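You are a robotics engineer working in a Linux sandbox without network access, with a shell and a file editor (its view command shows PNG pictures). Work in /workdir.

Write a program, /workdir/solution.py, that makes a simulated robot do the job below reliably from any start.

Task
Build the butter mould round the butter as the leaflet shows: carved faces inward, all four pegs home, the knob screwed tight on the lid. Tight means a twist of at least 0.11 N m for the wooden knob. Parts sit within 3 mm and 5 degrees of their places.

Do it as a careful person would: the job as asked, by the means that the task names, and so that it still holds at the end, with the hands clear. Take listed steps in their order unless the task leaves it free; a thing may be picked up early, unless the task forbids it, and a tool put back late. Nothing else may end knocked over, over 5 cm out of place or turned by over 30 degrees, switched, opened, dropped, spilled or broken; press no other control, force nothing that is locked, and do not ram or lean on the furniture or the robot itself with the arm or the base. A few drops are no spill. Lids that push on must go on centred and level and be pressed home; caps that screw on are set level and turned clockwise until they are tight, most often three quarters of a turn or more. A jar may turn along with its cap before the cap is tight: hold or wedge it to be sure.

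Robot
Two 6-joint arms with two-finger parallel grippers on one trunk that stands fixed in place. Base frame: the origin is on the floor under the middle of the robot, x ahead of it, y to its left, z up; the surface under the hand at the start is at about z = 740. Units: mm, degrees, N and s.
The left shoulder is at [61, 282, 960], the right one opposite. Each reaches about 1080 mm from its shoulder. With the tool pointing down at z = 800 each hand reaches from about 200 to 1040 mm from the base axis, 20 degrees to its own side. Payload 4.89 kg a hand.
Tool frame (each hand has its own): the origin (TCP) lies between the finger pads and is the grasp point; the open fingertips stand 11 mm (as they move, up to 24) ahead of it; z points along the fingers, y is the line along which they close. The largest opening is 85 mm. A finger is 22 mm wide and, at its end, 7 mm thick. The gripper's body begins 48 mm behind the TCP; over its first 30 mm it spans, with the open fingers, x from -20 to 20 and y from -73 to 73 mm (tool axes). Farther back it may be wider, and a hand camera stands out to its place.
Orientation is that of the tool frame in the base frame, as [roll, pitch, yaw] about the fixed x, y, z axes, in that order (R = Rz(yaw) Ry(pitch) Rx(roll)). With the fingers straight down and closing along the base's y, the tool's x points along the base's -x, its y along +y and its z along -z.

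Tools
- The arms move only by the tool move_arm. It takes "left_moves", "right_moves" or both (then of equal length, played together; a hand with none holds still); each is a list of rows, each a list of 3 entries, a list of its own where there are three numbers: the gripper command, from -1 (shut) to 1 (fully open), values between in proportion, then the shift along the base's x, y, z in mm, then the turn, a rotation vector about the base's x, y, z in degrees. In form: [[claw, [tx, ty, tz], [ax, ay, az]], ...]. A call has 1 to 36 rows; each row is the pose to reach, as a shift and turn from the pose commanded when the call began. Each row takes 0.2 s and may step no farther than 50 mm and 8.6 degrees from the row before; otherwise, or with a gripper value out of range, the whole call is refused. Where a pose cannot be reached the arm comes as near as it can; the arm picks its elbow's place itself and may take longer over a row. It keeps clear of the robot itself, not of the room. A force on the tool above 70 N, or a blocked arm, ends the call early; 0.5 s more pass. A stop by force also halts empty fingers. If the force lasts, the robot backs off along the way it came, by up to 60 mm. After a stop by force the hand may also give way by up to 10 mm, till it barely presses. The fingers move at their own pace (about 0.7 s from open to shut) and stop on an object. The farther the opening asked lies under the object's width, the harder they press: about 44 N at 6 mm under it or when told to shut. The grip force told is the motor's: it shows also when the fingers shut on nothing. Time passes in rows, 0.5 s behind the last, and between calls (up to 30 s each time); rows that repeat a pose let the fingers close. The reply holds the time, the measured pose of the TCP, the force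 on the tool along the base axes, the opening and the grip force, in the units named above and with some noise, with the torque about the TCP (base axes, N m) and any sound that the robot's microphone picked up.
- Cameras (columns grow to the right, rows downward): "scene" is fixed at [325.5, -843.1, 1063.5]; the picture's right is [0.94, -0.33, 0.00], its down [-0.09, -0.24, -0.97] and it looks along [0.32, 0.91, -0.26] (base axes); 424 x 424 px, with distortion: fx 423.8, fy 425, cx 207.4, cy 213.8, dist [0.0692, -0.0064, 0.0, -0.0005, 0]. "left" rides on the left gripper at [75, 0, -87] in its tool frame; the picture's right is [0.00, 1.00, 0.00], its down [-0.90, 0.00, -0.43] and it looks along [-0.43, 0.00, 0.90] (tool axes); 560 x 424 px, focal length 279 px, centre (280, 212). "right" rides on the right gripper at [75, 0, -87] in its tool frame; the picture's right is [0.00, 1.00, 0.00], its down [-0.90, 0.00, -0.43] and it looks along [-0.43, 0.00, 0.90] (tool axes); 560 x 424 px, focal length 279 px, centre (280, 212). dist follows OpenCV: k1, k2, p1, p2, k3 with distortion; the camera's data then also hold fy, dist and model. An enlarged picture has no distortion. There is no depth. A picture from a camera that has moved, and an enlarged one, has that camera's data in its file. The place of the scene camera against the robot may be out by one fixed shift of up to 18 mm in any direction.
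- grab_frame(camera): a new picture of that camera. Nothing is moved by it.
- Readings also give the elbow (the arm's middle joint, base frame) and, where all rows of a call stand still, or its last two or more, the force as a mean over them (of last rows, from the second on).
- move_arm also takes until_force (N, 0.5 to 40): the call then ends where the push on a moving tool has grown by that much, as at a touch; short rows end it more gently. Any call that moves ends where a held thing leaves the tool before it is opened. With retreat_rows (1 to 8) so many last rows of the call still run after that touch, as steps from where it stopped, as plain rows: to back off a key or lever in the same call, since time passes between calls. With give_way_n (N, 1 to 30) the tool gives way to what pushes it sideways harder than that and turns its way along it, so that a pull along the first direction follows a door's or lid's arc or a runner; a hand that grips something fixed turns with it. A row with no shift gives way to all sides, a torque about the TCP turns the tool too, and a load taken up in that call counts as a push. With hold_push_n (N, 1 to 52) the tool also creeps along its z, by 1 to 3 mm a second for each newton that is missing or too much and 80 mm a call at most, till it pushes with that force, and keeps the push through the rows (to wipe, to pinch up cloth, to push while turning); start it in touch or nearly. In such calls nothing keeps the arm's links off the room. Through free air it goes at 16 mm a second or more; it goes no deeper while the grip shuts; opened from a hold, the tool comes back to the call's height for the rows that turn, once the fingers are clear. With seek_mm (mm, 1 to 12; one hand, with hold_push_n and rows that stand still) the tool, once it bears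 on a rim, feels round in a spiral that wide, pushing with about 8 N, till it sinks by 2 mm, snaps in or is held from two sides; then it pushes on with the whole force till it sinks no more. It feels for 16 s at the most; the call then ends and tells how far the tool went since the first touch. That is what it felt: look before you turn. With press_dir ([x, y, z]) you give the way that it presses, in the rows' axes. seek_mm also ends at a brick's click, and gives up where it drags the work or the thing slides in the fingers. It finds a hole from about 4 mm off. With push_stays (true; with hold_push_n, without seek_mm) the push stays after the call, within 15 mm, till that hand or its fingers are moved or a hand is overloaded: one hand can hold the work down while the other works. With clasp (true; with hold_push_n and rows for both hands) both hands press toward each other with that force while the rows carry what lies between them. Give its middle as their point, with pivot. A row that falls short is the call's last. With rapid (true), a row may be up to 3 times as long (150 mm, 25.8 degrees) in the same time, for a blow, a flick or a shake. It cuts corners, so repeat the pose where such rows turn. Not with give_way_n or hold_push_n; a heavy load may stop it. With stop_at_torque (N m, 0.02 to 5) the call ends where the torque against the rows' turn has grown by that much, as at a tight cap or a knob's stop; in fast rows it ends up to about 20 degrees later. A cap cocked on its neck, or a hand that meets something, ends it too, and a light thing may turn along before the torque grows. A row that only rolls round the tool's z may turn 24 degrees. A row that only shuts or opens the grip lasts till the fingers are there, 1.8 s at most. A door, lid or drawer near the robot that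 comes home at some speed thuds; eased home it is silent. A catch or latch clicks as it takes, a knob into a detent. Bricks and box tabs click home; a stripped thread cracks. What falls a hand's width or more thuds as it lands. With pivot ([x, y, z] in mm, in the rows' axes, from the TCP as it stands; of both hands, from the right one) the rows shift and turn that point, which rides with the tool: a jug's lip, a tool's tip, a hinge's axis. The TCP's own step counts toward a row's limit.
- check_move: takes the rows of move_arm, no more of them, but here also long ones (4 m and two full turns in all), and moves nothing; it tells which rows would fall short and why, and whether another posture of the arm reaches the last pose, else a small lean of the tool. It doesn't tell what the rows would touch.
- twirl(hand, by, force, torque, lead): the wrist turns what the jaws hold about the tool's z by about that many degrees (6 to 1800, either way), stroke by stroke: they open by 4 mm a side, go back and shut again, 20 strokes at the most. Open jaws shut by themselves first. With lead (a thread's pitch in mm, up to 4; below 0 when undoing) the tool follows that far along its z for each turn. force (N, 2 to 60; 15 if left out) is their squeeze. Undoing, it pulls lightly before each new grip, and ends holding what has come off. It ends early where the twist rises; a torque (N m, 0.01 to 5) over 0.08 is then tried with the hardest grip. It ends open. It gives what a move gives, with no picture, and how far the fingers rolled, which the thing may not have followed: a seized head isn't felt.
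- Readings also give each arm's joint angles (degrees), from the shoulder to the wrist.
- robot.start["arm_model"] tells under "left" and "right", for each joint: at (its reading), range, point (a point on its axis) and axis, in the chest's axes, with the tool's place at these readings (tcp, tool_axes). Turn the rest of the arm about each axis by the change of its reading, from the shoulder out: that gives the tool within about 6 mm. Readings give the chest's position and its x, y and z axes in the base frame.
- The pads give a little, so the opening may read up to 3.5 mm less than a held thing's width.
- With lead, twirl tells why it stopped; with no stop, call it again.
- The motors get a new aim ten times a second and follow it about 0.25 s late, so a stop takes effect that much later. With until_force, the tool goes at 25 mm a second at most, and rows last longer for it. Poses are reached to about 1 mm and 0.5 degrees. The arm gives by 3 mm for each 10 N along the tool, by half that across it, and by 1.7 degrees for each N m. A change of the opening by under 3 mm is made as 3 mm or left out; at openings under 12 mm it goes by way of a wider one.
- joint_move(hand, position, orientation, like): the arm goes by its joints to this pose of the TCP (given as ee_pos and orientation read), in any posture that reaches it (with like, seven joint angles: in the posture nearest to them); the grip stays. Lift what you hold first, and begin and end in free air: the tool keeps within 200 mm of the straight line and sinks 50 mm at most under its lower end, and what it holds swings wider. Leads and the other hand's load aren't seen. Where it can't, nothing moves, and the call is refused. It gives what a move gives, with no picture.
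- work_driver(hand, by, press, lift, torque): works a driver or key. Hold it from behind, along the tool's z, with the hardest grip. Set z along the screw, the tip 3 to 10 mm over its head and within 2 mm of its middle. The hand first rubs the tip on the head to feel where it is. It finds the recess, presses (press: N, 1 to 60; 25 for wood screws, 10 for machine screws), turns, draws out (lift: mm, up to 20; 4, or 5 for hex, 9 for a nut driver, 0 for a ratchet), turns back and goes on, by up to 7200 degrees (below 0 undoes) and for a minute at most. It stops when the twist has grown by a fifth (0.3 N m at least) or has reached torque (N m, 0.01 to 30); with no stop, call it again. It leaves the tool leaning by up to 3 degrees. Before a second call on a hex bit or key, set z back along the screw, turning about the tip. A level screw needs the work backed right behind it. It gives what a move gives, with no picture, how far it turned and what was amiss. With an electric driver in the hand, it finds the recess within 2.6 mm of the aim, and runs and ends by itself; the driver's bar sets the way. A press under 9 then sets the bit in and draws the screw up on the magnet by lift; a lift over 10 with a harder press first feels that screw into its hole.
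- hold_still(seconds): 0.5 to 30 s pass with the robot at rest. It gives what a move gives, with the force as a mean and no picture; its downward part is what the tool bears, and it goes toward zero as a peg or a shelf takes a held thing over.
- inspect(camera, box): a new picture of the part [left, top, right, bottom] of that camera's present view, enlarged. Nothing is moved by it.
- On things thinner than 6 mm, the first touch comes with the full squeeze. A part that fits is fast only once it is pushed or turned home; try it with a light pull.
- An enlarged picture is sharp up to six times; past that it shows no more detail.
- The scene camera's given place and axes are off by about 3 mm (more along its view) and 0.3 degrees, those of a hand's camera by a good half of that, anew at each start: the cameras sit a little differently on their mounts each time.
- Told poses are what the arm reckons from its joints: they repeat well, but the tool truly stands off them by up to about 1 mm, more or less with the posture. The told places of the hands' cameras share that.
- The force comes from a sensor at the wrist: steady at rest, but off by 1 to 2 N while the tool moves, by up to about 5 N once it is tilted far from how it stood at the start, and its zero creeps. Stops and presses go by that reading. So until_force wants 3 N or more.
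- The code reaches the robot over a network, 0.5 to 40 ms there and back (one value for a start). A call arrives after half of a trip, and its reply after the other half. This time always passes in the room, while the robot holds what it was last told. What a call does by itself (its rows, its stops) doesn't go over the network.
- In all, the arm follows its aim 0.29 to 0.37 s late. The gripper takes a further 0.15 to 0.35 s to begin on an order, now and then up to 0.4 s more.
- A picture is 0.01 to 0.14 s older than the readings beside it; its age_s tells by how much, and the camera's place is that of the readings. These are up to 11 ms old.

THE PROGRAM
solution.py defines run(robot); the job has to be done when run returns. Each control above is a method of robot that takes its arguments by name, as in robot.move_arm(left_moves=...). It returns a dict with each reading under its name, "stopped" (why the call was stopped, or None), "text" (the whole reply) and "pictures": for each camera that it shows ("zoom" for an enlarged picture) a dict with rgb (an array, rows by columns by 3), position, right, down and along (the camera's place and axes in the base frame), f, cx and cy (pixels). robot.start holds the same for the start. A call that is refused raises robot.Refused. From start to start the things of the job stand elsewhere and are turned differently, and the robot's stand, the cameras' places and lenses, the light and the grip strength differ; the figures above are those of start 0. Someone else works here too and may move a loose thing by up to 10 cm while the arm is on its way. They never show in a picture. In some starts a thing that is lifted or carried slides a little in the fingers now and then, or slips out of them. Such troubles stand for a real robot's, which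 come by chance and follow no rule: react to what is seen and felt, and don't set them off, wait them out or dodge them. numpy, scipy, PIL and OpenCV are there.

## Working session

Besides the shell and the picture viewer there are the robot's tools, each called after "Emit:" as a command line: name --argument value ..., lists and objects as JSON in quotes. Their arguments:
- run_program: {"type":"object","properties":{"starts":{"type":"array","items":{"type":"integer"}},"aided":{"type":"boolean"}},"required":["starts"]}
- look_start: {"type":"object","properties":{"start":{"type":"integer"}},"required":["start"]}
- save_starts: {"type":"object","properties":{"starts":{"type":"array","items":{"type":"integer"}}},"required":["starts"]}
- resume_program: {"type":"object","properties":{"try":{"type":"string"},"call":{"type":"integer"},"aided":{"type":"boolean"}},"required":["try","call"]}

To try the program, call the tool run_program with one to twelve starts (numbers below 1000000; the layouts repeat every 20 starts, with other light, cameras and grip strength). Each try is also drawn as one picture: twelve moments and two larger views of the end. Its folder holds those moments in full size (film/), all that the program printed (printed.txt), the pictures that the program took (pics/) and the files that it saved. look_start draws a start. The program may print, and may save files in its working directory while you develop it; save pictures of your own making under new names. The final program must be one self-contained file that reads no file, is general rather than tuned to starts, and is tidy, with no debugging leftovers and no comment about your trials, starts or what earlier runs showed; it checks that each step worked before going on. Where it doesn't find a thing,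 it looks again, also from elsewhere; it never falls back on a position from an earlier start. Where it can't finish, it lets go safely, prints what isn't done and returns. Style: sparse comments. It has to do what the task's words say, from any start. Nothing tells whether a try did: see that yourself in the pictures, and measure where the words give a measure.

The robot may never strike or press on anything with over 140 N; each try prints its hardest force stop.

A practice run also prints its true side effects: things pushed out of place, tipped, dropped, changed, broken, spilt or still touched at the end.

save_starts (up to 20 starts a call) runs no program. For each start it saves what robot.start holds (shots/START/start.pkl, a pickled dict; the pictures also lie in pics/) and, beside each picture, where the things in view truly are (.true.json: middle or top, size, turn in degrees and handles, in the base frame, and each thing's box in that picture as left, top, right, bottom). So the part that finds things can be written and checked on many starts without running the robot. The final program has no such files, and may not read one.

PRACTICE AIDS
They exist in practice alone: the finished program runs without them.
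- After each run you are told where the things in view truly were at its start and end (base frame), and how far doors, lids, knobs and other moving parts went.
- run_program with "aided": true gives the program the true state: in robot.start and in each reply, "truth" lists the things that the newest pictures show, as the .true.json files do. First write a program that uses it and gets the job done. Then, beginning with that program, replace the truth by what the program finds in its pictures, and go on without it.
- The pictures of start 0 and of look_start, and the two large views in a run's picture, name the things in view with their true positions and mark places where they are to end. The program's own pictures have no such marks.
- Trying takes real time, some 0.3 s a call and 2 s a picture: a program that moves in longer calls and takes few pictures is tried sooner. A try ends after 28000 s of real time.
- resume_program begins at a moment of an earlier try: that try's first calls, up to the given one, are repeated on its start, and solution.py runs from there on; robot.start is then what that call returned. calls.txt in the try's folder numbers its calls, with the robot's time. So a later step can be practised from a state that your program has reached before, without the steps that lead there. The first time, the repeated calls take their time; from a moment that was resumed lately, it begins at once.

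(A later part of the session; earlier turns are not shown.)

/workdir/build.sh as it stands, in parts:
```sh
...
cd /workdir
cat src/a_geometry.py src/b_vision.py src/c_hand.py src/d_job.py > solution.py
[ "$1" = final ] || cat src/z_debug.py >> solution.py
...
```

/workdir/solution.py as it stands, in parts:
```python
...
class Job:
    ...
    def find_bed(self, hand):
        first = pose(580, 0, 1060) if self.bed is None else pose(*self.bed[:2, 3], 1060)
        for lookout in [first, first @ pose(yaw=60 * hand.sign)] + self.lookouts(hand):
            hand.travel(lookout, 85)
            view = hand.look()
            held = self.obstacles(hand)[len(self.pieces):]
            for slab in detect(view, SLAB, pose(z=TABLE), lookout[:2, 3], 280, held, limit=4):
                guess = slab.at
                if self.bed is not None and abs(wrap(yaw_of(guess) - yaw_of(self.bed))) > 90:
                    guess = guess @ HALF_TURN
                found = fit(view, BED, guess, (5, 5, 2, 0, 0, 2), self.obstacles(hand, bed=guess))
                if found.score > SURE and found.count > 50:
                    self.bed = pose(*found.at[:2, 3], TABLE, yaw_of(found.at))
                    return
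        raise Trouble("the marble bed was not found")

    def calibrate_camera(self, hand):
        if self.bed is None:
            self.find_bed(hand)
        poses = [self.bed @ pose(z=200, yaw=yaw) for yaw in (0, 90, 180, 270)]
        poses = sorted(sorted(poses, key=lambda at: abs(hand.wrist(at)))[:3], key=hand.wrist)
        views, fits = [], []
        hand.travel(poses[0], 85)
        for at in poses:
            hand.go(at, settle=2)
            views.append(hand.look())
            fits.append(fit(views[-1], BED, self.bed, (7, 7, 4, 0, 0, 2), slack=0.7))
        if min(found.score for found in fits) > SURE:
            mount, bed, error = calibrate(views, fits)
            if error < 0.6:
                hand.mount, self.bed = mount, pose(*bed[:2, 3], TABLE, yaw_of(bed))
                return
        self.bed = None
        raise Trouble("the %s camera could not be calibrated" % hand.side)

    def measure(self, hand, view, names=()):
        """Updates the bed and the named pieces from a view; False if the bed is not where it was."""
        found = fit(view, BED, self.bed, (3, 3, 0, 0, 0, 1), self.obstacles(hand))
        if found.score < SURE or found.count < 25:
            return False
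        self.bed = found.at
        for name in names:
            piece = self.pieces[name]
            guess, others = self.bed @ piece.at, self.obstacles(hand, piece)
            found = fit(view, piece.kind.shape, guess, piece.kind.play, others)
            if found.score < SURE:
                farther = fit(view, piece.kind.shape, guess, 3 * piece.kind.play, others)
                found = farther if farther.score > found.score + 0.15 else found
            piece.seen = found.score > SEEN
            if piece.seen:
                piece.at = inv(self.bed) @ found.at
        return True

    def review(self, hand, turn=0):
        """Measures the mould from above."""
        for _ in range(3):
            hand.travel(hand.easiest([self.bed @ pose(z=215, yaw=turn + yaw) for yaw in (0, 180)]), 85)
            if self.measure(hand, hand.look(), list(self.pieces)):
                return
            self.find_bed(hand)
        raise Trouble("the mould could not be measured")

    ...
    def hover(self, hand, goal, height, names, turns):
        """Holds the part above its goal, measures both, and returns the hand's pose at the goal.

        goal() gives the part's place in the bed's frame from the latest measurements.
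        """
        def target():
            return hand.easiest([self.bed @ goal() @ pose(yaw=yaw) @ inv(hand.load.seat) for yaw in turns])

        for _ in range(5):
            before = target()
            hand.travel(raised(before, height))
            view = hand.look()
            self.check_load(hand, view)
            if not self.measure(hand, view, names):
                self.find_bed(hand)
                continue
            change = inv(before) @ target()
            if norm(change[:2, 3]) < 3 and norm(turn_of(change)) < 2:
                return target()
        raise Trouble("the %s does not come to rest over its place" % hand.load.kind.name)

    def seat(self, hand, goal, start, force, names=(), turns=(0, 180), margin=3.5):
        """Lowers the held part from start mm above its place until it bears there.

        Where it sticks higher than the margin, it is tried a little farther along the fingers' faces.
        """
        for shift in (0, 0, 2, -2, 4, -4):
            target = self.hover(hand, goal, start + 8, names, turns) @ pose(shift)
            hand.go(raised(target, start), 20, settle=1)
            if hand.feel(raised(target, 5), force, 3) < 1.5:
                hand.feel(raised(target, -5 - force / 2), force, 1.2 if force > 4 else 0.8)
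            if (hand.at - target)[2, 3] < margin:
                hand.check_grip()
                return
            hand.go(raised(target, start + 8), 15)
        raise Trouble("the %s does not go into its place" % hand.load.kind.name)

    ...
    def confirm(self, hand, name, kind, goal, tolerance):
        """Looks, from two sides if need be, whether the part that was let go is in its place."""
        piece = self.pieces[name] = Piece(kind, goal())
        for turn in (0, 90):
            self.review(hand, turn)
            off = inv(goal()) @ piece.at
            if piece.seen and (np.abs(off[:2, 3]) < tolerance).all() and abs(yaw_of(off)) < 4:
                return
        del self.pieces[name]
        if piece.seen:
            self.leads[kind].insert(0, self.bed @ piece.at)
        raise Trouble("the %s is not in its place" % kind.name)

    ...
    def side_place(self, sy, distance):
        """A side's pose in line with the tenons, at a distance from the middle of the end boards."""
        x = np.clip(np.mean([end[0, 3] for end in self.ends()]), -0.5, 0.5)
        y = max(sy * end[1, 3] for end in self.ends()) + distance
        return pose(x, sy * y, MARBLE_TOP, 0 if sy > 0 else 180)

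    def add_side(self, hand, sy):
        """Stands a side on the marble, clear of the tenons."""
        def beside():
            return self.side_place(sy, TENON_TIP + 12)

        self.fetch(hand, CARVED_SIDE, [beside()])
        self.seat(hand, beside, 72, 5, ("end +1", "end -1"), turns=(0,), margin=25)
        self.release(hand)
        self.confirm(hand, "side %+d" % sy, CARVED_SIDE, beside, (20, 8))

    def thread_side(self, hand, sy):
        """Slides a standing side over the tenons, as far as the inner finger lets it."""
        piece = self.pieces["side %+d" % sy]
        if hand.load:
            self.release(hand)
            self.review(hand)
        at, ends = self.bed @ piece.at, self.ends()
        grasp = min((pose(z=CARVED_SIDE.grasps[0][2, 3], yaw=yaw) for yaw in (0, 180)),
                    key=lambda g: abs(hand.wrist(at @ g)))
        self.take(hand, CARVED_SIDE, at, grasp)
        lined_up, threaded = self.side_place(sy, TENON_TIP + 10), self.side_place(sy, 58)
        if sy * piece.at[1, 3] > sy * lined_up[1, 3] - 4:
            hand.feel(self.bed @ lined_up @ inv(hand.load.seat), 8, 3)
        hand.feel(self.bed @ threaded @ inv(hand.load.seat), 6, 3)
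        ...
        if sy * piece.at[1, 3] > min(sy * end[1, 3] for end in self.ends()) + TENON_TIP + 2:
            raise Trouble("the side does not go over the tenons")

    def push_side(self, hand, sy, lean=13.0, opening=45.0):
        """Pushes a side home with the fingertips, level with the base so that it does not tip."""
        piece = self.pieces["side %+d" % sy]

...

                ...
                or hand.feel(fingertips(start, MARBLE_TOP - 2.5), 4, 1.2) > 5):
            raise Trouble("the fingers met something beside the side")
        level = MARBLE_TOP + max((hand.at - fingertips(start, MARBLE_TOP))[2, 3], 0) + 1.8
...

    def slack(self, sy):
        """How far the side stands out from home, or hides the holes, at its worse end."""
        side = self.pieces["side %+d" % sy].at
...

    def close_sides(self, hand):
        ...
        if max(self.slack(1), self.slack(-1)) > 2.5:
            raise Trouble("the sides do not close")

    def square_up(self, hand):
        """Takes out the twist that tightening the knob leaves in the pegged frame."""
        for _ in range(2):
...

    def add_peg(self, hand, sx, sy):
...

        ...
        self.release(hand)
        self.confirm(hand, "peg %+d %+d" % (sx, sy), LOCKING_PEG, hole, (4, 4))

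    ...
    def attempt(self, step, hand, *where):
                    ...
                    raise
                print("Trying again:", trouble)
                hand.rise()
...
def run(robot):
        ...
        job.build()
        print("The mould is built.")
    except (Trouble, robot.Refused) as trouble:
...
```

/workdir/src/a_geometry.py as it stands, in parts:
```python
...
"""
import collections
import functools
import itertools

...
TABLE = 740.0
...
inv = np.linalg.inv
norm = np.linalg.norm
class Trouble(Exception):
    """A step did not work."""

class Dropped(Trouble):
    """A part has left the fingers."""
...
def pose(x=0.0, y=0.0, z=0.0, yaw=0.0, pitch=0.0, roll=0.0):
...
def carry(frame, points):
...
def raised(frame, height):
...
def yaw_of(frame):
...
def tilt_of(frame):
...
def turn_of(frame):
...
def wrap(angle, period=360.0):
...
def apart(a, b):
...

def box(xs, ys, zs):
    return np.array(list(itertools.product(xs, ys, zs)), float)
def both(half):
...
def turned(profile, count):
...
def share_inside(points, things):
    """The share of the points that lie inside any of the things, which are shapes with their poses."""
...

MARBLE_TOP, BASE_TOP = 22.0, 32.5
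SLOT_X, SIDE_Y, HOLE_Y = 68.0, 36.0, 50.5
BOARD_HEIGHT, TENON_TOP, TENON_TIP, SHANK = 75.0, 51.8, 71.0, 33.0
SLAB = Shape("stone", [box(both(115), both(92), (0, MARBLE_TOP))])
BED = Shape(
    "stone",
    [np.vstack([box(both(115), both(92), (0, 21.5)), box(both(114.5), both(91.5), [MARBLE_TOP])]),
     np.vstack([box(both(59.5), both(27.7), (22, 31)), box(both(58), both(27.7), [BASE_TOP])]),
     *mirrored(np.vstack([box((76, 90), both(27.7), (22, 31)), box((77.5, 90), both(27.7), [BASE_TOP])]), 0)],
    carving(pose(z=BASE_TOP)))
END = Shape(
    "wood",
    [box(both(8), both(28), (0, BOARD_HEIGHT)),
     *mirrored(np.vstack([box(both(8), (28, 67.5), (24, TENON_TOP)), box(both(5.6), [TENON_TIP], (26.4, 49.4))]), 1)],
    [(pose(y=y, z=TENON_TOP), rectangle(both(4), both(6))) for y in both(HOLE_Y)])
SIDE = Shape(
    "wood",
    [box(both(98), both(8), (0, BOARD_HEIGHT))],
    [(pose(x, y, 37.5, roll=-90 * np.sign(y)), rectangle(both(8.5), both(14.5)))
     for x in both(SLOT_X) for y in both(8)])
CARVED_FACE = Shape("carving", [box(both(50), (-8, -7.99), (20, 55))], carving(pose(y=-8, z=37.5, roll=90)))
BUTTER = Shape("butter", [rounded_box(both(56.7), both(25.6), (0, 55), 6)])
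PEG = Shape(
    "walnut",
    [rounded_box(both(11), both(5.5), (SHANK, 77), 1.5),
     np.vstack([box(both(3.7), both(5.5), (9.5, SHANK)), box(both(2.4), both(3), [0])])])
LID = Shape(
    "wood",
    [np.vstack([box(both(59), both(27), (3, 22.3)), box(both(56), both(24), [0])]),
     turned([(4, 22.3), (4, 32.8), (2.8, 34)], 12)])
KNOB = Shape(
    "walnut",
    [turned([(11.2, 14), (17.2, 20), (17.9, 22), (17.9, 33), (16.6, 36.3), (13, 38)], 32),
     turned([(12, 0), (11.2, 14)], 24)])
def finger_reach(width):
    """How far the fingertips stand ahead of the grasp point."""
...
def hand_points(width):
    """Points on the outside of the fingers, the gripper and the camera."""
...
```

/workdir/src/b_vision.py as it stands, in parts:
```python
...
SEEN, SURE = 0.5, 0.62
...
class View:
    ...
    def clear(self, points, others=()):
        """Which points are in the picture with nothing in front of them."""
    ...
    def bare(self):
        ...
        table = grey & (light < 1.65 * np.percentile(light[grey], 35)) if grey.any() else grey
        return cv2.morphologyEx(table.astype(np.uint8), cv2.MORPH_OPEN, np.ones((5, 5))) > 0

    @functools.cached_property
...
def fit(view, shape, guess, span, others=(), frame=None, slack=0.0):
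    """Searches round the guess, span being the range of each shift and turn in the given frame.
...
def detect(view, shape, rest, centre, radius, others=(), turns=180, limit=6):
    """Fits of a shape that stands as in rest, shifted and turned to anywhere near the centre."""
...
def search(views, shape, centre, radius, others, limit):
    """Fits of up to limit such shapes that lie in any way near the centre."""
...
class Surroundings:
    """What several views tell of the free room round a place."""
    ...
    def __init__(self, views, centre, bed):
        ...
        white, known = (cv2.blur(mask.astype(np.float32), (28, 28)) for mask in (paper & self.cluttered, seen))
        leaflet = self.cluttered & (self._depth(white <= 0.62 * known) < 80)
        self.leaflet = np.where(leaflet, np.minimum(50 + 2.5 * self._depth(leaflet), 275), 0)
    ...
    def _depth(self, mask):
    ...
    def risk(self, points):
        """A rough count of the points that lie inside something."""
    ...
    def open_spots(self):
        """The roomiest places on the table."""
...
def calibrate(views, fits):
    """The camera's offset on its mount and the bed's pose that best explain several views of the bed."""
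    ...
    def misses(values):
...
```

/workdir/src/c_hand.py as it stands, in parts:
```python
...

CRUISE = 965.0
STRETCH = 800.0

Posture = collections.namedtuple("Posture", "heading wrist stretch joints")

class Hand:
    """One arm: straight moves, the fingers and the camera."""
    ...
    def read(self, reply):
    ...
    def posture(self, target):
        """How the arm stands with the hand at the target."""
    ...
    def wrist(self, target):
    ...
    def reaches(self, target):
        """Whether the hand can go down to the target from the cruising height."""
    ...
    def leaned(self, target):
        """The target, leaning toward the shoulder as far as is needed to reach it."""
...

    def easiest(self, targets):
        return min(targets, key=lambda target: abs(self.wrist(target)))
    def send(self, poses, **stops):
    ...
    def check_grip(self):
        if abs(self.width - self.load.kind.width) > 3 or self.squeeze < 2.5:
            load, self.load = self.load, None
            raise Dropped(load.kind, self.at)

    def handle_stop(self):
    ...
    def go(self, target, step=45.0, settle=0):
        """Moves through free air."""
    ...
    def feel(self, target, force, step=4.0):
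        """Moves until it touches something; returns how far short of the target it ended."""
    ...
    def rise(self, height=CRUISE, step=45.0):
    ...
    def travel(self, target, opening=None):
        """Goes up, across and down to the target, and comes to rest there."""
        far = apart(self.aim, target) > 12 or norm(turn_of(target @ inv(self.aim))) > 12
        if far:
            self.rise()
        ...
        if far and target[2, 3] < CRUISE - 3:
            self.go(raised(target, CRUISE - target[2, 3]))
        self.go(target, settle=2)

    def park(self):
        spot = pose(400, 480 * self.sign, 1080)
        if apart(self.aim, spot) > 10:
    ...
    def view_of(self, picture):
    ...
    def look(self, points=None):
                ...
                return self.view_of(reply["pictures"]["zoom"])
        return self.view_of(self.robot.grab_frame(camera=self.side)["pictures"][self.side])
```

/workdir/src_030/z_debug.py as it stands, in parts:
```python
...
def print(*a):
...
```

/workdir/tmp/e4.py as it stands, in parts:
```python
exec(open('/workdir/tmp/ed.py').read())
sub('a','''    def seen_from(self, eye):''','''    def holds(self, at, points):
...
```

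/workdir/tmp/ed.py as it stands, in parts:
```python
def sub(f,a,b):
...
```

```bash
cd /workdir; cat > src/c_parts.py <<'E'
# ---------------------------------------------------------------- parts

UPRIGHT, HALF_TURN = np.eye(4), pose(yaw=180)
TWO_WAYS, ALL_ROUND = (0, 180), range(0, 360, 30)


class Grip:
    """The hand's pose on a part, the part's width there and how much wider the fingers open.

    A final grip may bring the part into the mould; any other only moves it to a better place.
    """

    def __init__(self, shape, frame, width, margin=16, cost=0, final=False):
        self.frame, self.width, self.margin, self.cost, self.final = frame, width, margin, cost, final
        self.standoff = carry(inv(frame), shape.corners)[:, 2].max() + 30
        wide = hand_points(width + margin)
        self.sweep = np.vstack([hand_points(width)] + [wide + (0, 0, back) for back in (0, 25, 50)])


def pinches(shape, spot, width, leans=(0,), depth=0.0, past=np.inf, spins=TWO_WAYS, **traits):
    """Grips that close along the spot's y and lean about it to either side.

    The fingertips go depth beyond the spot, but their corners at most past beyond its yz plane.
    """
    grips = []
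    for lean, spin in itertools.product(sorted({*leans, *np.negative(leans)}), spins):
        sine, cosine = np.abs(pose(pitch=lean)[[0, 2], 2])
        back = finger_reach(width) - min(depth, (past - 11 * cosine) / (sine + 1e-6))
        grips.append(Grip(shape, pose(yaw=spin) @ spot @ pose(pitch=lean) @ pose(z=back), width, **traits))
    return grips


class Kind:
    """A sort of part.

    At first it stands on one side of the robot, with its foot so high over the table. play is how far
    it may stray on the bed, lies are the ways it can rest on the table and turns those it fits in.
    """

    def __init__(self, name, shape, count, side, foot, play, grips, lies=(UPRIGHT,), turns=TWO_WAYS,
                 reversible=False, shut=0.0):
        self.name, self.shape, self.count, self.side = name, shape, count, side
        self.grips, self.turns, self.shut = grips, turns, shut
        self.stored = pose(z=TABLE + foot)
        self.play = np.array([play[0], play[1], 0, 0, 0, play[2]])
        self.round = turns is ALL_ROUND
        self.flips = [UPRIGHT] + reversible * [pose(z=2 * shape.middle[2], pitch=180)]
        centred = [lie @ pose(*-shape.middle, spin)
                   for lie in lies for spin in (ALL_ROUND if self.round else TWO_WAYS)]
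        self.rests = [raised(at, -carry(at, shape.corners)[:, 2].min()) for at in centred]


END_BOARD = Kind(
    "end board", END, 2, "right", 8, (1.5, 8, 2),
    pinches(END, pose(z=45, yaw=90), 16, (0, 12, 24), final=True)
    + pinches(END, pose(z=61, yaw=90), 16, (0, 20, 40), margin=12, cost=8, final=True)
    + pinches(END, pose(z=62), 56, (0, 30, 45, 60), depth=5, past=6.5, margin=14, cost=5)
    + pinches(END, pose(z=64), 56, (90,), depth=8, past=6.5, margin=14, cost=60)
    + pinches(END, pose(-6, 50, 37.9, 90, 0, 90), 27.8, margin=14, cost=60)
    + pinches(END, pose(-6, -50, 37.9, 90, 0, 90), 27.8, margin=14, cost=60),
    lies=(UPRIGHT, pose(pitch=90)), reversible=True)
COLD_BUTTER = Kind(
    "butter", BUTTER, 1, "left", 4, (4, 4, 3),
    pinches(BUTTER, pose(z=22), 48, (0, 12, 24), final=True),
    reversible=True, shut=45.2)
CARVED_SIDE = Kind(
    "carved side", SIDE, 2, "left", 8, (6, 8, 3),
    pinches(SIDE, pose(-15, 0, 47), 16, (0, 12, 24), final=True)
    + pinches(SIDE, pose(-15, 0, 61), 16, (0, 20, 40), margin=12, cost=8, final=True)
    + pinches(SIDE, pose(87.25, 0, 32, 90), 21.5, (60,), past=2, margin=8, cost=40)
    + pinches(SIDE, pose(-87.25, 0, 32, 90), 21.5, (60,), past=2, margin=8, cost=40)
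    + pinches(SIDE, pose(0, 5, 37.5, roll=90), 75, margin=10, cost=90)
    + pinches(SIDE, pose(0, -5, 37.5, roll=-90), 75, margin=10, cost=90),
    lies=(UPRIGHT, pose(roll=90)), turns=(0,), reversible=True)
LOCKING_PEG = Kind(
    "peg", PEG, 4, "right", 7, (3, 3, 4),
    pinches(PEG, pose(z=60.5), 11, final=True)
    + pinches(PEG, pose(z=63), 11, (12, 24), cost=1, final=True)
    + pinches(PEG, pose(z=63, yaw=90), 22, (0, 12, 24), margin=10, cost=4, final=True)
    + pinches(PEG, pose(z=67), 11, (35, 45, 55), past=9, margin=14, cost=8, final=True)
    + pinches(PEG, pose(z=48, yaw=90), 22, (35, 45, 55), past=4, margin=12, cost=8, final=True)
    + pinches(PEG, pose(z=62, yaw=90), 22, (45, 55), past=4, margin=12, cost=14, final=True)
    + pinches(PEG, pose(z=52), 11, (90, 125), depth=8, past=8, margin=12, cost=10)
    + pinches(PEG, pose(z=52, yaw=90), 22, (90, 125), depth=4, past=4, margin=12, cost=10)
    + pinches(PEG, pose(z=19, yaw=90), 7.4, (90, 125), depth=4, past=4, margin=14, cost=20)
    + pinches(PEG, pose(0, 4, 38.5, roll=90), 77, margin=8, cost=30)
    + pinches(PEG, pose(0, -4, 38.5, roll=-90), 77, margin=8, cost=30),
    lies=(pose(roll=90), pose(pitch=90)))
MOULD_LID = Kind(
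    "lid", LID, 1, "right", 0, (3, 3, 3),
    pinches(LID, pose(z=12.8), 54, final=True) + pinches(LID, pose(z=14), 54, (12,), cost=5, final=True))
WOODEN_KNOB = Kind(
    "knob", KNOB, 1, "right", 0, (3, 3, 0),
    pinches(KNOB, pose(z=21), 35.5, spins=ALL_ROUND, final=True)
    + pinches(KNOB, pose(z=27.5), 35.5, (20, 35, 50), depth=6, spins=ALL_ROUND, margin=14)
    + pinches(KNOB, pose(z=27.5), 35.5, (75, 100), depth=6, spins=ALL_ROUND, margin=14, cost=60)
    + pinches(KNOB, pose(z=23), 35.5, (122, 135), depth=6, spins=ALL_ROUND, margin=14, cost=60),
    lies=(UPRIGHT, pose(pitch=75)), turns=ALL_ROUND)
MIDDLE_GRIPS = pinches(SIDE, pose(z=47), 16, (0, 12, 24))


class Load:
    """A held part: its grip, its pose in the hand and where it was picked up."""

    def __init__(self, kind, grip, seat, source):
        self.kind, self.grip, self.seat, self.source = kind, grip, seat, source
        self.for_mould = False


class Piece:
    """A part that is on the bed, and its pose in the bed's frame."""

    def __init__(self, kind, at):
        self.kind, self.at = kind, at
        self.seen = False


class Trail:
    """What is known of the loose parts of one kind.

    leads are the poses they were seen in, room is the free room round them if it was surveyed,
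    hints are searches worth making and misses the poses of the hand that failed to get one.
    """

    def __init__(self):
        self.leads, self.room, self.hints, self.misses = [], None, [], []


E
cat > src/d_job.py <<'E'
# ---------------------------------------------------------------- the bench

class Bench:
    """The two hands, the bed and what has been put on it."""

    def __init__(self, robot):
        self.hands = {side: Hand(robot, side) for side in ("left", "right")}
        self.hand = self.hands["left"]
        self.bed = None
        self.pieces = {}

    def take_turn(self, hand):
        for other in self.hands.values():
            if other is not hand:
                other.park()
        self.hand = hand
        return hand

    def obstacles(self, but=None, bed=None):
        """The pieces and the held part, as shapes with their poses."""
        bed = self.bed if bed is None else bed
        things = [(piece.kind.shape, bed @ piece.at) for piece in self.pieces.values() if piece is not but]
        if self.hand.load:
            things.append((self.hand.load.kind.shape, self.hand.at @ self.hand.load.seat))
        return things

    def mould(self):
        return [(BED, self.bed)] + self.obstacles()[:len(self.pieces)]

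    def on_mould(self, at):
        local = inv(self.bed) @ at
        return abs(local[0, 3]) < 110 and abs(local[1, 3]) < 90

    def find_bed(self):
        hand = self.hand
        first = pose(580, 0, 1060) if self.bed is None else pose(*self.bed[:2, 3], 1060)
        for lookout in [first, first @ pose(yaw=60 * hand.sign)] + hand.lookouts():
            hand.travel(hand.leaned(lookout), 85)
            view = hand.look()
            held = self.obstacles()[len(self.pieces):]
            for slab in detect(view, SLAB, pose(z=TABLE), lookout[:2, 3], 280, held, limit=4):
                guess = slab.at
                if self.bed is not None and abs(wrap(yaw_of(guess) - yaw_of(self.bed))) > 90:
                    guess = guess @ HALF_TURN
                found = fit(view, BED, guess, (5, 5, 2, 0, 0, 2), self.obstacles(bed=guess))
                if found.score > SURE and found.count > 50:
                    self.bed = pose(*found.at[:2, 3], TABLE, yaw_of(found.at))
                    return
        raise Trouble("the marble bed was not found")

    def calibrate_camera(self, side):
        hand = self.take_turn(self.hands[side])
        if self.bed is None:
            self.find_bed()
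        poses = [hand.leaned(self.bed @ pose(z=200, yaw=yaw)) for yaw in (0, 90, 180, 270)]
        poses = sorted(sorted(poses, key=lambda at: abs(hand.wrist(at)))[:3], key=hand.wrist)
        views, fits = [], []
        hand.travel(poses[0], 85)
        for at in poses:
            hand.go(at, settle=2)
            views.append(hand.look())
            fits.append(fit(views[-1], BED, self.bed, (7, 7, 4, 0, 0, 2), slack=0.7))
        if min(found.score for found in fits) > SURE:
            mount, bed, error = calibrate(views, fits)
            if error < 0.6:
                hand.mount, self.bed = mount, pose(*bed[:2, 3], TABLE, yaw_of(bed))
                return
        self.bed = None
        raise Trouble("the %s camera could not be calibrated" % side)

    def measure(self, view, names):
        """Updates the bed and the named pieces from a view; False if the bed is not where it was."""
        found = fit(view, BED, self.bed, (3, 3, 0, 0, 0, 1), self.obstacles())
        if found.score < SURE or found.count < 25:
            return False
        self.bed = found.at
        for name in names:
            piece = self.pieces[name]
            guess, others = self.bed @ piece.at, self.obstacles(piece)
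            found = fit(view, piece.kind.shape, guess, piece.kind.play, others)
            if found.score < SURE:
                farther = fit(view, piece.kind.shape, guess, 3 * piece.kind.play, others)
                found = farther if farther.score > found.score + 0.15 else found
            piece.seen = found.score > SEEN
            if piece.seen:
                piece.at = inv(self.bed) @ found.at
        return True

    def review(self, turn=0):
        """Measures the mould from above."""
        hand = self.hand
        for _ in range(3):
            hand.travel(hand.leaned(hand.easiest([self.bed @ pose(z=215, yaw=turn + yaw) for yaw in TWO_WAYS])), 85)
            if self.measure(hand.look(), list(self.pieces)):
                return
            self.find_bed()
        raise Trouble("the mould could not be measured")


# ---------------------------------------------------------------- fetching

DETOUR, OTHER_HAND = 60.0, 25.0

Plan = collections.namedtuple("Plan", "cost hand at grip direct")


class Fetcher(Bench):
    """Finds the loose parts, however they lie, and gets them into a grip that fits the mould."""

    def __init__(self, robot):
        super().__init__(robot)
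        self.trails = collections.defaultdict(Trail)

    def scan(self, kind, lookout):
        """Looks once for parts that stand as they are stored."""
        hand = self.take_turn(self.hands[kind.side])
        hand.travel(hand.leaned(lookout), 85)
        fits = detect(hand.look(), kind.shape, kind.stored, lookout[:2, 3], 330, self.obstacles(),
                      turns=1 if kind.round else 180, limit=8)
        trail = self.trails[kind]
        trail.room = None
        trail.leads = [found.at for found in fits
                       if found.score > SURE and found.count > 30 and not self.on_mould(found.at)]

    def look_round(self, centre):
        hand = self.hand
        above = pose(*np.clip(centre, (330, -650), (820, 650)), 1030)
        above = above @ pose(yaw=hand.posture(above).heading)
        views = []
        for turn in (-135, -45, 45, 135):
            hand.travel(hand.leaned(above @ pose(yaw=turn) @ pose(-70)), 85)
            views.append(hand.look())
        return Surroundings(views, centre, self.bed)

    def survey(self, kind, lost_at):
        """Looks from four sides for parts that lie in any way."""
        trail, centre = self.trails[kind], lost_at[:2, 3]
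        loose = kind.count - sum(piece.kind is kind for piece in self.pieces.values())
        for _ in range(2):
            self.take_turn(self.hands["left" if centre[1] > 0 else "right"])
            trail.room = self.look_round(centre)
            self.measure(trail.room.views[-1], ())
            radius = 130 if kind.shape.bounds.max() > 50 and kind is not LOCKING_PEG else 260
            fits = search(trail.room.views, kind.shape, centre, radius, self.mould(), loose)
            trail.leads = [self.at_rest(kind, found.at, lost_at) for found in fits if found.score > SEEN]
            nearest = min((at[:2, 3] for at in trail.leads), key=lambda spot: norm(spot - centre), default=centre)
            if norm(nearest - centre) < 110:
                return
            centre = nearest

    @staticmethod
    def at_rest(kind, at, lost_at):
        """Tidies a fitted pose: on the table rather than in it, and with its foot toward where it fell."""
        gap = carry(at, kind.shape.corners)[:, 2].min() - TABLE
        at = raised(at, -gap if gap < 2 else 0)
        if kind.round:
            at = at @ pose(yaw=np.degrees(np.arctan2(at[2, 1], at[2, 0])))
        return min((at @ flip for flip in kind.flips), key=lambda twin: norm(twin[:3, 3] - (*lost_at[:2, 3], TABLE)))

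    def lose(self, kind, at):
        """Notes that a part is somewhere near a place; only the other pegs in their block cannot have moved."""
        trail = self.trails[kind]
        trail.hints.insert(0, (self.survey, at))
        if kind is not LOCKING_PEG or trail.room or self.on_mould(at):
            trail.leads = []

    @staticmethod
    def effort(hand, target, grip, things, room=None):
        """How awkward and risky a pose of the hand is."""
        cost = hand.strain(target)
        if cost >= BLOCKED:
            return cost
        points = carry(raised(target, 1), grip.sweep)
        if points[:, 2].min() < TABLE + 1.2 or share_inside(points, things):
            return BLOCKED
        if room:
            arm = hand.posture(target).joints[:, None] + box(both(45), both(45), both(45))
            cost += 2 * room.risk(np.vstack([points, *arm]))
        return cost

    def delivery(self, hand, kind, grip, goal):
        """The effort of bringing a part to its goal with that grip, and the turn of the part that takes least."""
        if not grip.final:
            return BLOCKED, 0
        place, mould = self.bed @ goal(), self.mould()
        return min((self.effort(hand, place @ pose(yaw=turn) @ grip.frame, grip, mould), turn) for turn in kind.turns)

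    def best_plan(self, kind, at, others, deliveries):
        """The best way to pick up a part; without a survey only a steep grip straight to the mould will do."""
        trail = self.trails[kind]
        things, detour = self.mould() + others, DETOUR if trail.room else BLOCKED
        covered = share_inside(carry(raised(at, 12), kind.shape.core), others) > 0.02
        best = Plan(BLOCKED, None, at, None, False)
        for (hand, grip), delivery in deliveries.items():
            for flipped, flip in enumerate(kind.flips):
                target = at @ flip @ grip.frame
                cost = grip.cost + min(delivery, detour) + 40 * (flipped + covered)
                cost += OTHER_HAND * (hand.side != kind.side)
                if cost < best.cost and tilt_of(target) < (STEEPEST if trail.room else 26):
                    cost += self.effort(hand, target, grip, things, trail.room)
                    cost += 40 * sum(alike(target, miss) for miss in trail.misses)
                    if cost < best.cost:
                        best = Plan(cost, hand, at @ flip, grip, delivery < detour)
        return best

    def carved_way(self, at):
        """A standing side's pose with its carved face toward its -y, or None if no carving shows."""
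        for guess in sorted((at, at @ HALF_TURN), key=lambda face: -face[0, 1]):
            self.hand.travel(self.hand.leaned(guess @ pose(0, -90, 190, 90)), 85)
            view = self.hand.look(carry(guess, SIDE.bounds))
            if fit(view, CARVED_FACE, guess, (4, 3, 2, 0, 0, 2)).score > SEEN + 0.05:
                return guess
        return None

    def choose(self, kind, deliveries):
        """Takes the best lead off the trail and returns the plan for it."""
        trail = self.trails[kind]
        if kind is CARVED_SIDE:
            trail.leads.sort(key=lambda at: at[0, 3])
        things = [(kind.shape, at) for at in trail.leads]
        plans = [self.best_plan(kind, at, things[:k] + things[k + 1:], deliveries) for k, at in enumerate(trail.leads)]
        index = min(range(len(plans)), key=lambda k: plans[k].cost + 4 * k)
        plan = plans[index]
        del trail.leads[index], things[index]
        if kind is CARVED_SIDE and plan.direct:
            self.take_turn(plan.hand)
            carved = self.carved_way(plan.at) if tilt_of(plan.at) < 5 else None
            if carved is None:
                return self.best_plan(kind, plan.at, things, dict.fromkeys(deliveries, BLOCKED))
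            return self.best_plan(kind, carved, things, deliveries)
        return plan

    def pick_up(self, kind, deliveries):
        trail = self.trails[kind]
        searches = [(self.scan, at) for at in self.hands[kind.side].lookouts()]
        searches += [(self.survey, pose(x, y * self.hands[kind.side].sign))
                     for y in (260, 0, 520, -260) for x in (700, 440)]
        second_looks = 3
        while trail.leads or trail.hints or searches:
            if not trail.leads:
                look, place = (trail.hints or searches).pop(0)
                look(kind, place)
                continue
            plan = self.choose(kind, deliveries)
            if plan.hand:
                trail.misses.append(plan.at @ plan.grip.frame)
                try:
                    if self.close_in(kind, plan):
                        return
                except Dropped:
                    raise
                except Trouble:
                    self.lose(kind, plan.at)
                    raise
            if second_looks and (plan.hand or not trail.room):
                second_looks -= 1
                trail.leads = []
                trail.hints.insert(0, (self.survey, plan.at))
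                if not trail.room:
                    trail.hints.insert(0, (self.scan, pose(*plan.at[:2, 3], 1040)))
        raise GiveUp("no %s was found that a hand can get" % kind.name)

    def close_in(self, kind, plan):
        """Measures the part from near by and lifts it; False if it is not there."""
        hand, grip, trail = self.take_turn(plan.hand), plan.grip, self.trails[kind]
        hand.travel(plan.at @ grip.frame @ pose(z=grip.standoff + 20), grip.width + grip.margin)
        view = hand.look(carry(plan.at, kind.shape.bounds))
        span = (7, 7, 0, 0, 0, 3 * kind.play[5] if tilt_of(plan.at) < 10 else 4)
        found = fit(view, kind.shape, plan.at, span, self.mould(), pose(*carry(plan.at, kind.shape.middle)))
        if found.score < (SEEN if trail.room else SURE):
            return False
        hand.take(kind, found.at, grip)
        hand.load.for_mould = plan.direct
        trail.misses.pop()
        if trail.room:
            self.lose(kind, found.at)
        hand.go(pose(*40 * (found.at if tilt_of(found.at) < 30 else UPRIGHT)[:3, 2]) @ hand.aim, 15)
        hand.rise()
        return True

    def set_aside(self, deliveries):
        """Puts the held part on open table, in the way that is best for picking it up again."""
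        hand, load = self.hand, self.hand.load
        kind, trail = load.kind, self.trails[load.kind]
        room = trail.room = trail.room or self.look_round(np.array([500, 250 * hand.sign]))
        rests = [rest for rest in kind.rests if tilt_of(rest @ inv(load.seat)) < STEEPEST]
        options = [(3 * BLOCKED, load.source)]
        for spot, yaw, rest in itertools.product(room.open_spots(), range(0, 360, 45), rests):
            at = pose(*spot, yaw) @ rest
            cost = self.effort(hand, at @ inv(load.seat), load.grip, self.mould(), room)
            if cost < BLOCKED:
                cost += 5 * room.risk(carry(at, kind.shape.points)) + max(spot[0] - 600, 0) / 10
                options.append((cost + self.best_plan(kind, at, [], deliveries).cost, at))
        at = min(options, key=lambda option: option[0])[1]
        hand.put_down(at)
        trail.leads = [at]

    def fetch(self, kind, goal):
        """The hand that now holds such a part so that it can bring it to the goal."""
        for _ in range(6):
            deliveries = {(hand, grip): self.delivery(hand, kind, grip, goal)[0]
                          for hand in self.hands.values() for grip in kind.grips}
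            if not self.hand.load:
                self.pick_up(kind, deliveries)
            if self.hand.load.for_mould and deliveries[self.hand, self.hand.load.grip] < BLOCKED:
                return self.hand
            self.set_aside(deliveries)
        raise Trouble("the %s could not be gripped as the mould needs it" % kind.name)


# ---------------------------------------------------------------- the job

THREAD_PITCH, THREAD_LENGTH = 1.25, 7.5
KNOB_TORQUE = 0.25
HOMES = {**{"end %+d" % sx: (SLOT_X * sx, 0) for sx in (1, -1)}, "butter": (0, 0),
         **{"side %+d" % sy: (0, SIDE_Y * sy) for sy in (1, -1)},
         **{"peg %+d %+d" % (sx, sy): (SLOT_X * sx, HOLE_Y * sy) for sx in (1, -1) for sy in (1, -1)},
         "lid": (0, 0), "knob": (0, 0)}


class Job(Fetcher):
    """The leaflet's steps. A goal is a function that gives a part's place on the bed as last measured."""

    def hover(self, goal, height, names):
        """Holds the part above its goal, measures both, and returns the hand's pose at the goal."""
        hand, load = self.hand, self.hand.load

        def target():
            return self.bed @ goal() @ pose(yaw=turn) @ inv(load.seat)

        reviewed = False
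        for _ in range(6):
            cost, turn = self.delivery(hand, load.kind, load.grip, goal)
            if cost >= BLOCKED:
                break
            before = target()
            hand.travel(raised(before, height))
            view = hand.look()
            hand.check_load(view)
            if not self.measure(view, names) and not reviewed:
                self.review()
                reviewed = True
                continue
            change = inv(before) @ target()
            if norm((before - target())[:2, 3]) < 3 and norm(turn_of(change)) < 2:
                return target()
        raise Trouble("the %s does not come to rest over its place" % load.kind.name)

    def seat(self, kind, goal, start, force, margin, names=()):
        """Fetches a part and lowers it from start mm above its place until it bears there.

        Where it sticks higher than the margin, a firm fit is wiggled in; then the part is tried
        a little farther along the fingers' faces.
        """
        hand = self.fetch(kind, goal)
        for shift in (0, 0, 2, -2, 4, -4):
            target = self.hover(goal, start + 8, names)
            target = pose(*shift * np.cross(target[:3, 1], (0, 0, 1))) @ target
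            hand.go(raised(target, start), 20, settle=1)
            hand.lower(target, force)
            if force > 10 and (hand.at - target)[2, 3] > margin:
                hand.wiggle(force + 5)
            hand.check_grip()
            if (hand.at - target)[2, 3] < margin:
                return hand
            hand.go(raised(target, start + 8), 15)
        hand.load.for_mould = False
        raise Trouble("the %s does not go into its place" % kind.name)

    def confirm(self, name, kind, goal, tolerance):
        """Lets go and looks, from two sides if need be, whether the part is in its place."""
        if self.hand.load:
            self.hand.release()
        piece = self.pieces[name] = Piece(kind, goal())
        try:
            for turn in (0, 90):
                self.review(turn)
                off = inv(goal()) @ piece.at
                if piece.seen and (np.abs(off[:2, 3]) < tolerance).all() and abs(yaw_of(off)) < 4:
                    return
            raise Trouble("the %s is not in its place" % kind.name)
        except Trouble:
            del self.pieces[name]
            self.lose(kind, self.bed @ piece.at)
            raise

    def best_option(self, options, target_of):
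        """Hands the work to the hand for which one of the options is easiest, and returns that option."""
        hand, option = min(itertools.product(self.hands.values(), options), key=lambda pair: (
            pair[0].strain(target_of(pair[1])) + OTHER_HAND * (pair[0] is not self.hand)))
        if hand is not self.hand:
            self.take_turn(hand)
            self.review()
        return option

    def add_end(self, sx):
        def slot():
            return pose(SLOT_X * sx, 0, MARBLE_TOP)

        self.seat(END_BOARD, slot, 26, 16, margin=6)
        self.confirm("end %+d" % sx, END_BOARD, slot, (2, 5))

    def add_butter(self):
        def base():
            return pose(z=BASE_TOP)

        self.seat(COLD_BUTTER, base, 72, 4, margin=15)
        self.confirm("butter", COLD_BUTTER, base, (2.5, 2.5))

    def ends(self):
        return [self.pieces["end %+d" % sx].at for sx in (1, -1)]

    def side_place(self, sy, distance):
        """A side's pose in line with the tenons, at a distance from the middle of the end boards."""
        x = np.clip(np.mean([end[0, 3] for end in self.ends()]), -0.5, 0.5)
        y = max(sy * end[1, 3] for end in self.ends()) + distance
        return pose(x, sy * y, MARBLE_TOP, 0 if sy > 0 else 180)

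    def threaded(self, sy):
        nearest = min(sy * end[1, 3] for end in self.ends())
        return sy * self.pieces["side %+d" % sy].at[1, 3] < nearest + TENON_TIP + 2

    def add_side(self, sy):
        """Stands a side on the marble clear of the tenons, threads it on and pushes it home."""
        def beside():
            return self.side_place(sy, TENON_TIP + 12)

        name = "side %+d" % sy
        if name in self.pieces:
            last_seen = self.pieces[name].at
            self.confirm(name, CARVED_SIDE, lambda: last_seen, (20, 30))
        else:
            self.seat(CARVED_SIDE, beside, 72, 5, margin=20, names=("end +1", "end -1"))
            self.confirm(name, CARVED_SIDE, beside, (20, 8))
        if not self.threaded(sy):
            self.thread_side(sy)
        self.push_side(sy)

    def thread_side(self, sy):
        """Slides a standing side over the tenons, as far as the inner finger lets it."""
        piece = self.pieces["side %+d" % sy]
        grip = self.best_option(MIDDLE_GRIPS, lambda option: self.bed @ piece.at @ option.frame)
        hand, at = self.hand, self.bed @ piece.at
        hand.travel(at @ grip.frame @ pose(z=grip.standoff), grip.width + grip.margin)
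        hand.take(CARVED_SIDE, at, grip)
        lined_up, threaded = self.side_place(sy, TENON_TIP + 10), self.side_place(sy, 58)
        if sy * piece.at[1, 3] > sy * lined_up[1, 3] - 4:
            hand.feel(self.bed @ lined_up @ inv(hand.load.seat), 8, 3)
        hand.feel(self.bed @ threaded @ inv(hand.load.seat), 6, 3)
        piece.at = inv(self.bed) @ hand.at @ hand.load.seat
        hand.release()
        self.review()
        if not piece.seen or not self.threaded(sy):
            raise Trouble("the side does not go over the tenons")

    def push_side(self, sy, lean=13.0, opening=45.0):
        """Pushes a side home with the fingertips, level with the base so that it does not tip."""
        piece = self.pieces["side %+d" % sy]

        def fingertips(y, z):
            across, up = 11 * np.cos(np.radians(lean)), 11 * np.sin(np.radians(lean))
            frame = self.bed @ pose(0, sy * (y + 7.9 + across), z + up - 0.8, roll=-sy * lean)
            return frame @ pose(z=finger_reach(opening))

        start = sy * piece.at[1, 3] + 7
        spin = self.best_option((pose(yaw=90), pose(yaw=-90)), lambda option: fingertips(start, MARBLE_TOP) @ option)
        hand = self.hand
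        hand.travel(fingertips(start, MARBLE_TOP + 80) @ spin, opening)
        if (hand.feel(fingertips(start, MARBLE_TOP + 5) @ spin, 6, 5) > 2
                or hand.feel(fingertips(start, MARBLE_TOP - 2.5) @ spin, 4, 1.2) > 5):
            raise Trouble("the fingers met something beside the side")
        level = MARBLE_TOP + max((hand.at - fingertips(start, MARBLE_TOP))[2, 3], 0) + 1.8
        hand.go(fingertips(start, level) @ spin)
        hand.feel(fingertips(SIDE_Y + 3, level) @ spin, 8, 3)
        hand.feel(fingertips(SIDE_Y - 1.5, level) @ spin, 5, 1)
        hand.go(fingertips(start, level + 5) @ spin, 15)
        piece.at = pose(piece.at[0, 3], sy * SIDE_Y, MARBLE_TOP, 0 if sy > 0 else 180)
        self.review()

    def slack(self, sy):
        """How far the side stands out from home, or hides the holes, at its worse end."""
        side = self.pieces["side %+d" % sy].at
        faces = sorted(carry(side, [(x, 8, 0) for x in both(SLOT_X)]), key=lambda point: -point[0])
        return max(sy * face[1] - SIDE_Y - 8 - min(0, sy * end[1, 3]) for face, end in zip(faces, self.ends()))

    def close_sides(self):
        for _ in range(5):
            if max(self.slack(1), self.slack(-1)) < 1.5:
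                return
            self.push_side(max((1, -1), key=lambda sy: sy * self.pieces["side %+d" % sy].at[1, 3]))
        if max(self.slack(1), self.slack(-1)) > 2.5:
            raise Trouble("the sides do not close")

    def add_peg(self, sx, sy):
        end, side = "end %+d" % sx, "side %+d" % sy

        def hole():
            x, y, _ = carry(self.pieces[end].at, (0, sy * HOLE_Y, 0))
            face = sy * carry(self.pieces[side].at, (sy * x, 8, 0))[1]
            y = np.clip((face + sy * y + 6) / 2, sy * y - 0.5, sy * y + 1.5)
            return pose(x, sy * y, MARBLE_TOP + TENON_TOP - SHANK)

        self.seat(LOCKING_PEG, hole, 60, 14, margin=10, names=(end, side))
        self.confirm("peg %+d %+d" % (sx, sy), LOCKING_PEG, hole, (4, 4))

    def add_lid(self):
        walls = ("end +1", "end -1", "side +1", "side -1")

        def opening():
            sides = [self.pieces[name].at for name in walls[2:]]
            return pose(np.mean([end[0, 3] for end in self.ends()]), np.mean([side[1, 3] for side in sides]),
                        BASE_TOP + BUTTER.bounds[-1, 2], np.mean([wrap(yaw_of(side), 180) for side in sides]))

        self.seat(MOULD_LID, opening, 36, 4, margin=3.5, names=walls)
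        self.confirm("lid", MOULD_LID, opening, (3, 3))

    def add_knob(self):
        def screwed_down():
            return self.pieces["lid"].at @ pose(z=LID_TOP)

        hand = self.seat(WOODEN_KNOB, lambda: raised(screwed_down(), THREAD_LENGTH), 30, 5, margin=2.5, names=("lid",))
        start, load, hand.load = hand.at, hand.load, None
        tight = any(hand.screw(720, THREAD_PITCH, KNOB_TORQUE) for _ in range(6))
        if not tight or (start - hand.at)[2, 3] < THREAD_LENGTH - 3 or not hand.screw(90, THREAD_PITCH, KNOB_TORQUE):
            if any(hand.unscrew(1080, THREAD_PITCH) for _ in range(4)):
                hand.load = load
                hand.grip(0)
            else:
                self.lose(WOODEN_KNOB, hand.at)
            raise Trouble("the knob does not screw down tight")
        hand.go(raised(hand.aim, 35), 15)
        self.confirm("knob", WOODEN_KNOB, screwed_down, (3, 3))

    def square_up(self):
        """Takes out the twist that tightening the knob leaves in the pegged frame."""
        for _ in range(2):
            sy = max((1, -1), key=self.slack)
            if self.slack(sy) > 1.3:
                self.push_side(sy, lean=20, opening=20)

    def attempt(self, step, *details):
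        for tries_left in range(7, -1, -1):
            try:
                return step(*details)
            except Trouble as trouble:
                if not tries_left:
                    raise
                print("Trying again:", trouble)
                if isinstance(trouble, Dropped):
                    self.lose(trouble.kind, trouble.at)

    def build(self):
        for side in self.hands:
            self.attempt(self.calibrate_camera, side)
        for sx in (1, -1):
            self.attempt(self.add_end, sx)
        self.attempt(self.add_butter)
        for sy in (1, -1):
            self.attempt(self.add_side, sy)
        self.attempt(self.close_sides)
        corners = itertools.product((1, -1), repeat=2)
        for sx, sy in sorted(corners, key=lambda signs: -carry(self.bed, (SLOT_X * signs[0], 150 * signs[1], 0))[0]):
            self.attempt(self.add_peg, sx, sy)
        self.attempt(self.add_lid)
        self.attempt(self.add_knob)
        self.attempt(self.square_up)

    def missing(self):
        """The parts that were not last seen in their places."""
        return [name for name, home in HOMES.items()
                if name not in self.pieces or norm(self.pieces[name].at[:2, 3] - home) > 3.5]

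    def leave(self):
        """Puts down what is still held and moves the hands clear."""
        for _ in range(3):
            with contextlib.suppress(Trouble, self.hand.robot.Refused):
                if self.hand.load and self.hand.load.grip in MIDDLE_GRIPS:
                    self.hand.release()
                if self.hand.load:
                    self.set_aside({})
                self.hand.park()
                return


def run(robot):
    job = Job(robot)
    try:
        job.build()
    except (Trouble, GiveUp, robot.Refused) as trouble:
        print("Stopped:", trouble)
    job.leave()
    print("Not in place: " + ", ".join(job.missing()) if job.missing() else "The mould is built.")
E
cat > tmp/e7.py <<'E'
exec(open('/workdir/tmp/ed.py').read())
sub('a','import collections\n','import collections\nimport contextlib\n')
sub('a','''class Dropped(Trouble):''','''class GiveUp(Exception):
    """A step did not work, and trying it again would not help."""


class Dropped(Trouble):''')
sub('a','''def box(xs''','''def alike(a, b):
    return norm((a - b)[:3, 3]) < 12 and norm(turn_of(a @ inv(b))) < 20


def box(xs''')
sub('a','MARBLE_TOP, BASE_TOP = 22.0, 32.5','MARBLE_TOP, BASE_TOP, LID_TOP = 22.0, 32.5, 22.3')
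sub('a','(3, 22.3))','(3, LID_TOP))')
sub('a','turned([(4, 22.3)','turned([(4, LID_TOP)')
sub('b','''        return cv2.morphologyEx(table.astype(np.uint8), cv2.MORPH_OPEN, np.ones((5, 5))) > 0
''','''        table, white = (cv2.morphologyEx(mask.astype(np.uint8), cv2.MORPH_OPEN, np.ones((5, 5)))
                        for mask in (table, grey & ~table))
        return table > cv2.morphologyEx(white, cv2.MORPH_CLOSE, np.ones((25, 25)))
''')
sub('b','self._depth(white <= 0.62 * known)','self._depth(white <= 0.62 * known + 0.05)')
sub('c','''CRUISE = 965.0
STRETCH = 800.0
''','''CRUISE = 965.0
STRETCH, STEEPEST = 800.0, 63.0
BLOCKED = 1000.0
''')
sub('c','''    def easiest(self''','''    def strain(self, target):
        """How awkward the target is for the arm; BLOCKED or more if it is out of reach."""
        if tilt_of(target) > STEEPEST or not self.reaches(target):
            return BLOCKED + self.posture(target).stretch
        return tilt_of(target) / 4 + (self.wrist(target) / 60) ** 2

    def lookouts(self):
        spots = [(x, y * self.sign, 1080, 0) for x, y in ((500, 280), (700, 280), (820, 400), (560, 20), (560, 500))]
        spots += [(x, y * self.sign, 1040, 70 * self.sign) for y in (420, 160) for x in (450, 620, 780)]
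        return [pose(*spot) for spot in spots]

    def easiest(self''')
sub('c','''        if abs(self.width - self.load.kind.width) > 3 or self.squeeze < 2.5:
            load, self.load = self.load, None
            raise Dropped(load.kind, self.at)
''','''        if abs(self.width - self.load.grip.width) > 3 or self.squeeze < 2.5:
            load, self.load = self.load, None
            raise Dropped(load.kind, self.at @ load.seat)
''')
sub('c','''        """Goes up, across and down to the target, and comes to rest there."""
        far = apart(self.aim, target) > 12 or norm(turn_of(target @ inv(self.aim))) > 12
''','''        """Goes up, across and down to the target, and comes to rest there; a slanting hand feels its way down."""
        far = apart(self.aim, target) > 12 or norm(turn_of(target @ inv(self.aim))) > 12
''')
sub('c','''            self.go(raised(target, CRUISE - target[2, 3]))
        self.go(target, settle=2)
''','''            self.go(raised(target, CRUISE - target[2, 3]))
            if tilt_of(target) > 26 and self.feel(target, 6, 5) > 3:
                raise Trouble("the %s hand met something on its way down" % self.side)
        self.go(target, settle=2)
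''')
sub('c','''        return self.view_of(self.robot.grab_frame(camera=self.side)["pictures"][self.side])
''','''        return self.view_of(self.robot.grab_frame(camera=self.side)["pictures"][self.side])

    def take(self, kind, at, grip):
        """Brings the open fingers round the part from close by and shuts them."""
        target = at @ grip.frame
        start = target @ pose(z=grip.standoff)
        self.go(start, settle=1)
        if self.feel(target, 6, 5) < 2.5:
            self.grip(kind.shut)
            if self.squeeze > 2.5 and abs(self.width - grip.width) < 3:
                x, _, z = (inv(self.at) @ target)[:3, 3]
                self.load = Load(kind, grip, pose(x, 0, z) @ inv(grip.frame), at)
                return
            self.grip(grip.width + grip.margin)
        self.go(start, 15)
        raise Trouble("the fingers did not get round the %s" % kind.name)

    def check_load(self, view):
        """Sees whether the part has slid in the fingers: along them, or else in any way."""
        self.check_grip()
        load = self.load
        guess = self.at @ load.seat
        sunk = fit(view, load.kind.shape, guess, (0, 0, 12, 0, 0, 0), frame=self.at, slack=0.15)
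        slanting = tilt_of(load.grip.frame) > 26
        if slanting or sunk.score < SURE + 0.05:
            swung = fit(view, load.kind.shape, guess, (8, 0, 15, 0, 20, 0), frame=self.at, slack=0.15)
            if swung.score > max(sunk.score + (0.02 if slanting else 0.15), SURE):
                load.seat = inv(self.at) @ swung.at
                return
        drop = (inv(self.at) @ sunk.at - load.seat)[2, 3]
        if sunk.score > SEEN and abs(drop) > 1.5:
            load.seat = raised(load.seat, drop)

    def lower(self, target, force):
        """Goes down until the load bears with that force, slowly from a little above the target on."""
        if self.feel(raised(target, 8), force, 3) < 1.5:
            self.feel(raised(target, -12 - force / 2), force, 1.2 if force > 4 else 0.8)

    def wiggle(self, force):
        """Feels round for the hole under a load that bears on its rim, and pushes it in."""
        self.send([self.aim] * 3, hold_push_n=force, seek_mm=3, press_dir=[0, 0, -1])
        self.aim = self.at

    def release(self):
        grip, self.load = self.load.grip, None
        self.grip(grip.width + min(grip.margin, 11))
        self.go(self.aim @ pose(z=grip.standoff + 5), 15)

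    def put_down(self, at):
        """Sets the load down in that pose, turning it only when it is well on its way."""
        self.rise()
        self.go(pose(*0.4 * (at @ inv(self.load.seat) - self.aim)[:2, 3]) @ self.aim)
        self.travel(raised(at @ inv(self.load.seat), 45))
        self.check_load(self.look())
        target = at @ inv(self.load.seat)
        self.go(raised(target, 30), 20, settle=1)
        self.lower(target, 4)
        self.release()

    def twirl(self, **how):
        start = self.aim
        reply = self.robot.twirl(hand=self.side, **how)
        self.read(reply)
        self.aim, self.opening = self.at, 0 if self.squeeze > 2.5 else self.width
        self.go(raised(start, (self.at - start)[2, 3]), settle=1)
        return reply["text"]

    def screw(self, angle, pitch, torque):
        """Turns the thing between the fingers on; True once it resists with the torque."""
        return "rose to the torque" in self.twirl(by=angle, force=15, torque=torque, lead=pitch)

    def unscrew(self, angle, pitch):
        """Turns the thing between the fingers off; True once it has come off and is held."""
        self.twirl(by=-angle, force=40, lead=-pitch)
        return self.squeeze > 2.5

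''')
E
python3 tmp/e7.py
sed -i 's#src/b_vision.py src/c_hand.py#src/b_vision.py src/c_parts.py src/c_hand.py#' build.sh
./build.sh final; tail -c 200 src/a_geometry.py | cat -A | tail -3; tail -c 200 src/b_vision.py | cat -A | tail -3;  tail -c 100 src/c_hand.py | cat -A | tail -3
```

```text
1706 solution.py
        turned([(45, z) for z in (100, 130, 160, 190)], 10), box((-100, -78, -56), (-25, 0, 25), (80, 100, 125))])$
$
$
    return nudge(values[:6]), start @ nudge(values[6:]), np.sqrt(np.mean(misses(values) ** 2))$
$
$
$
$
$
```

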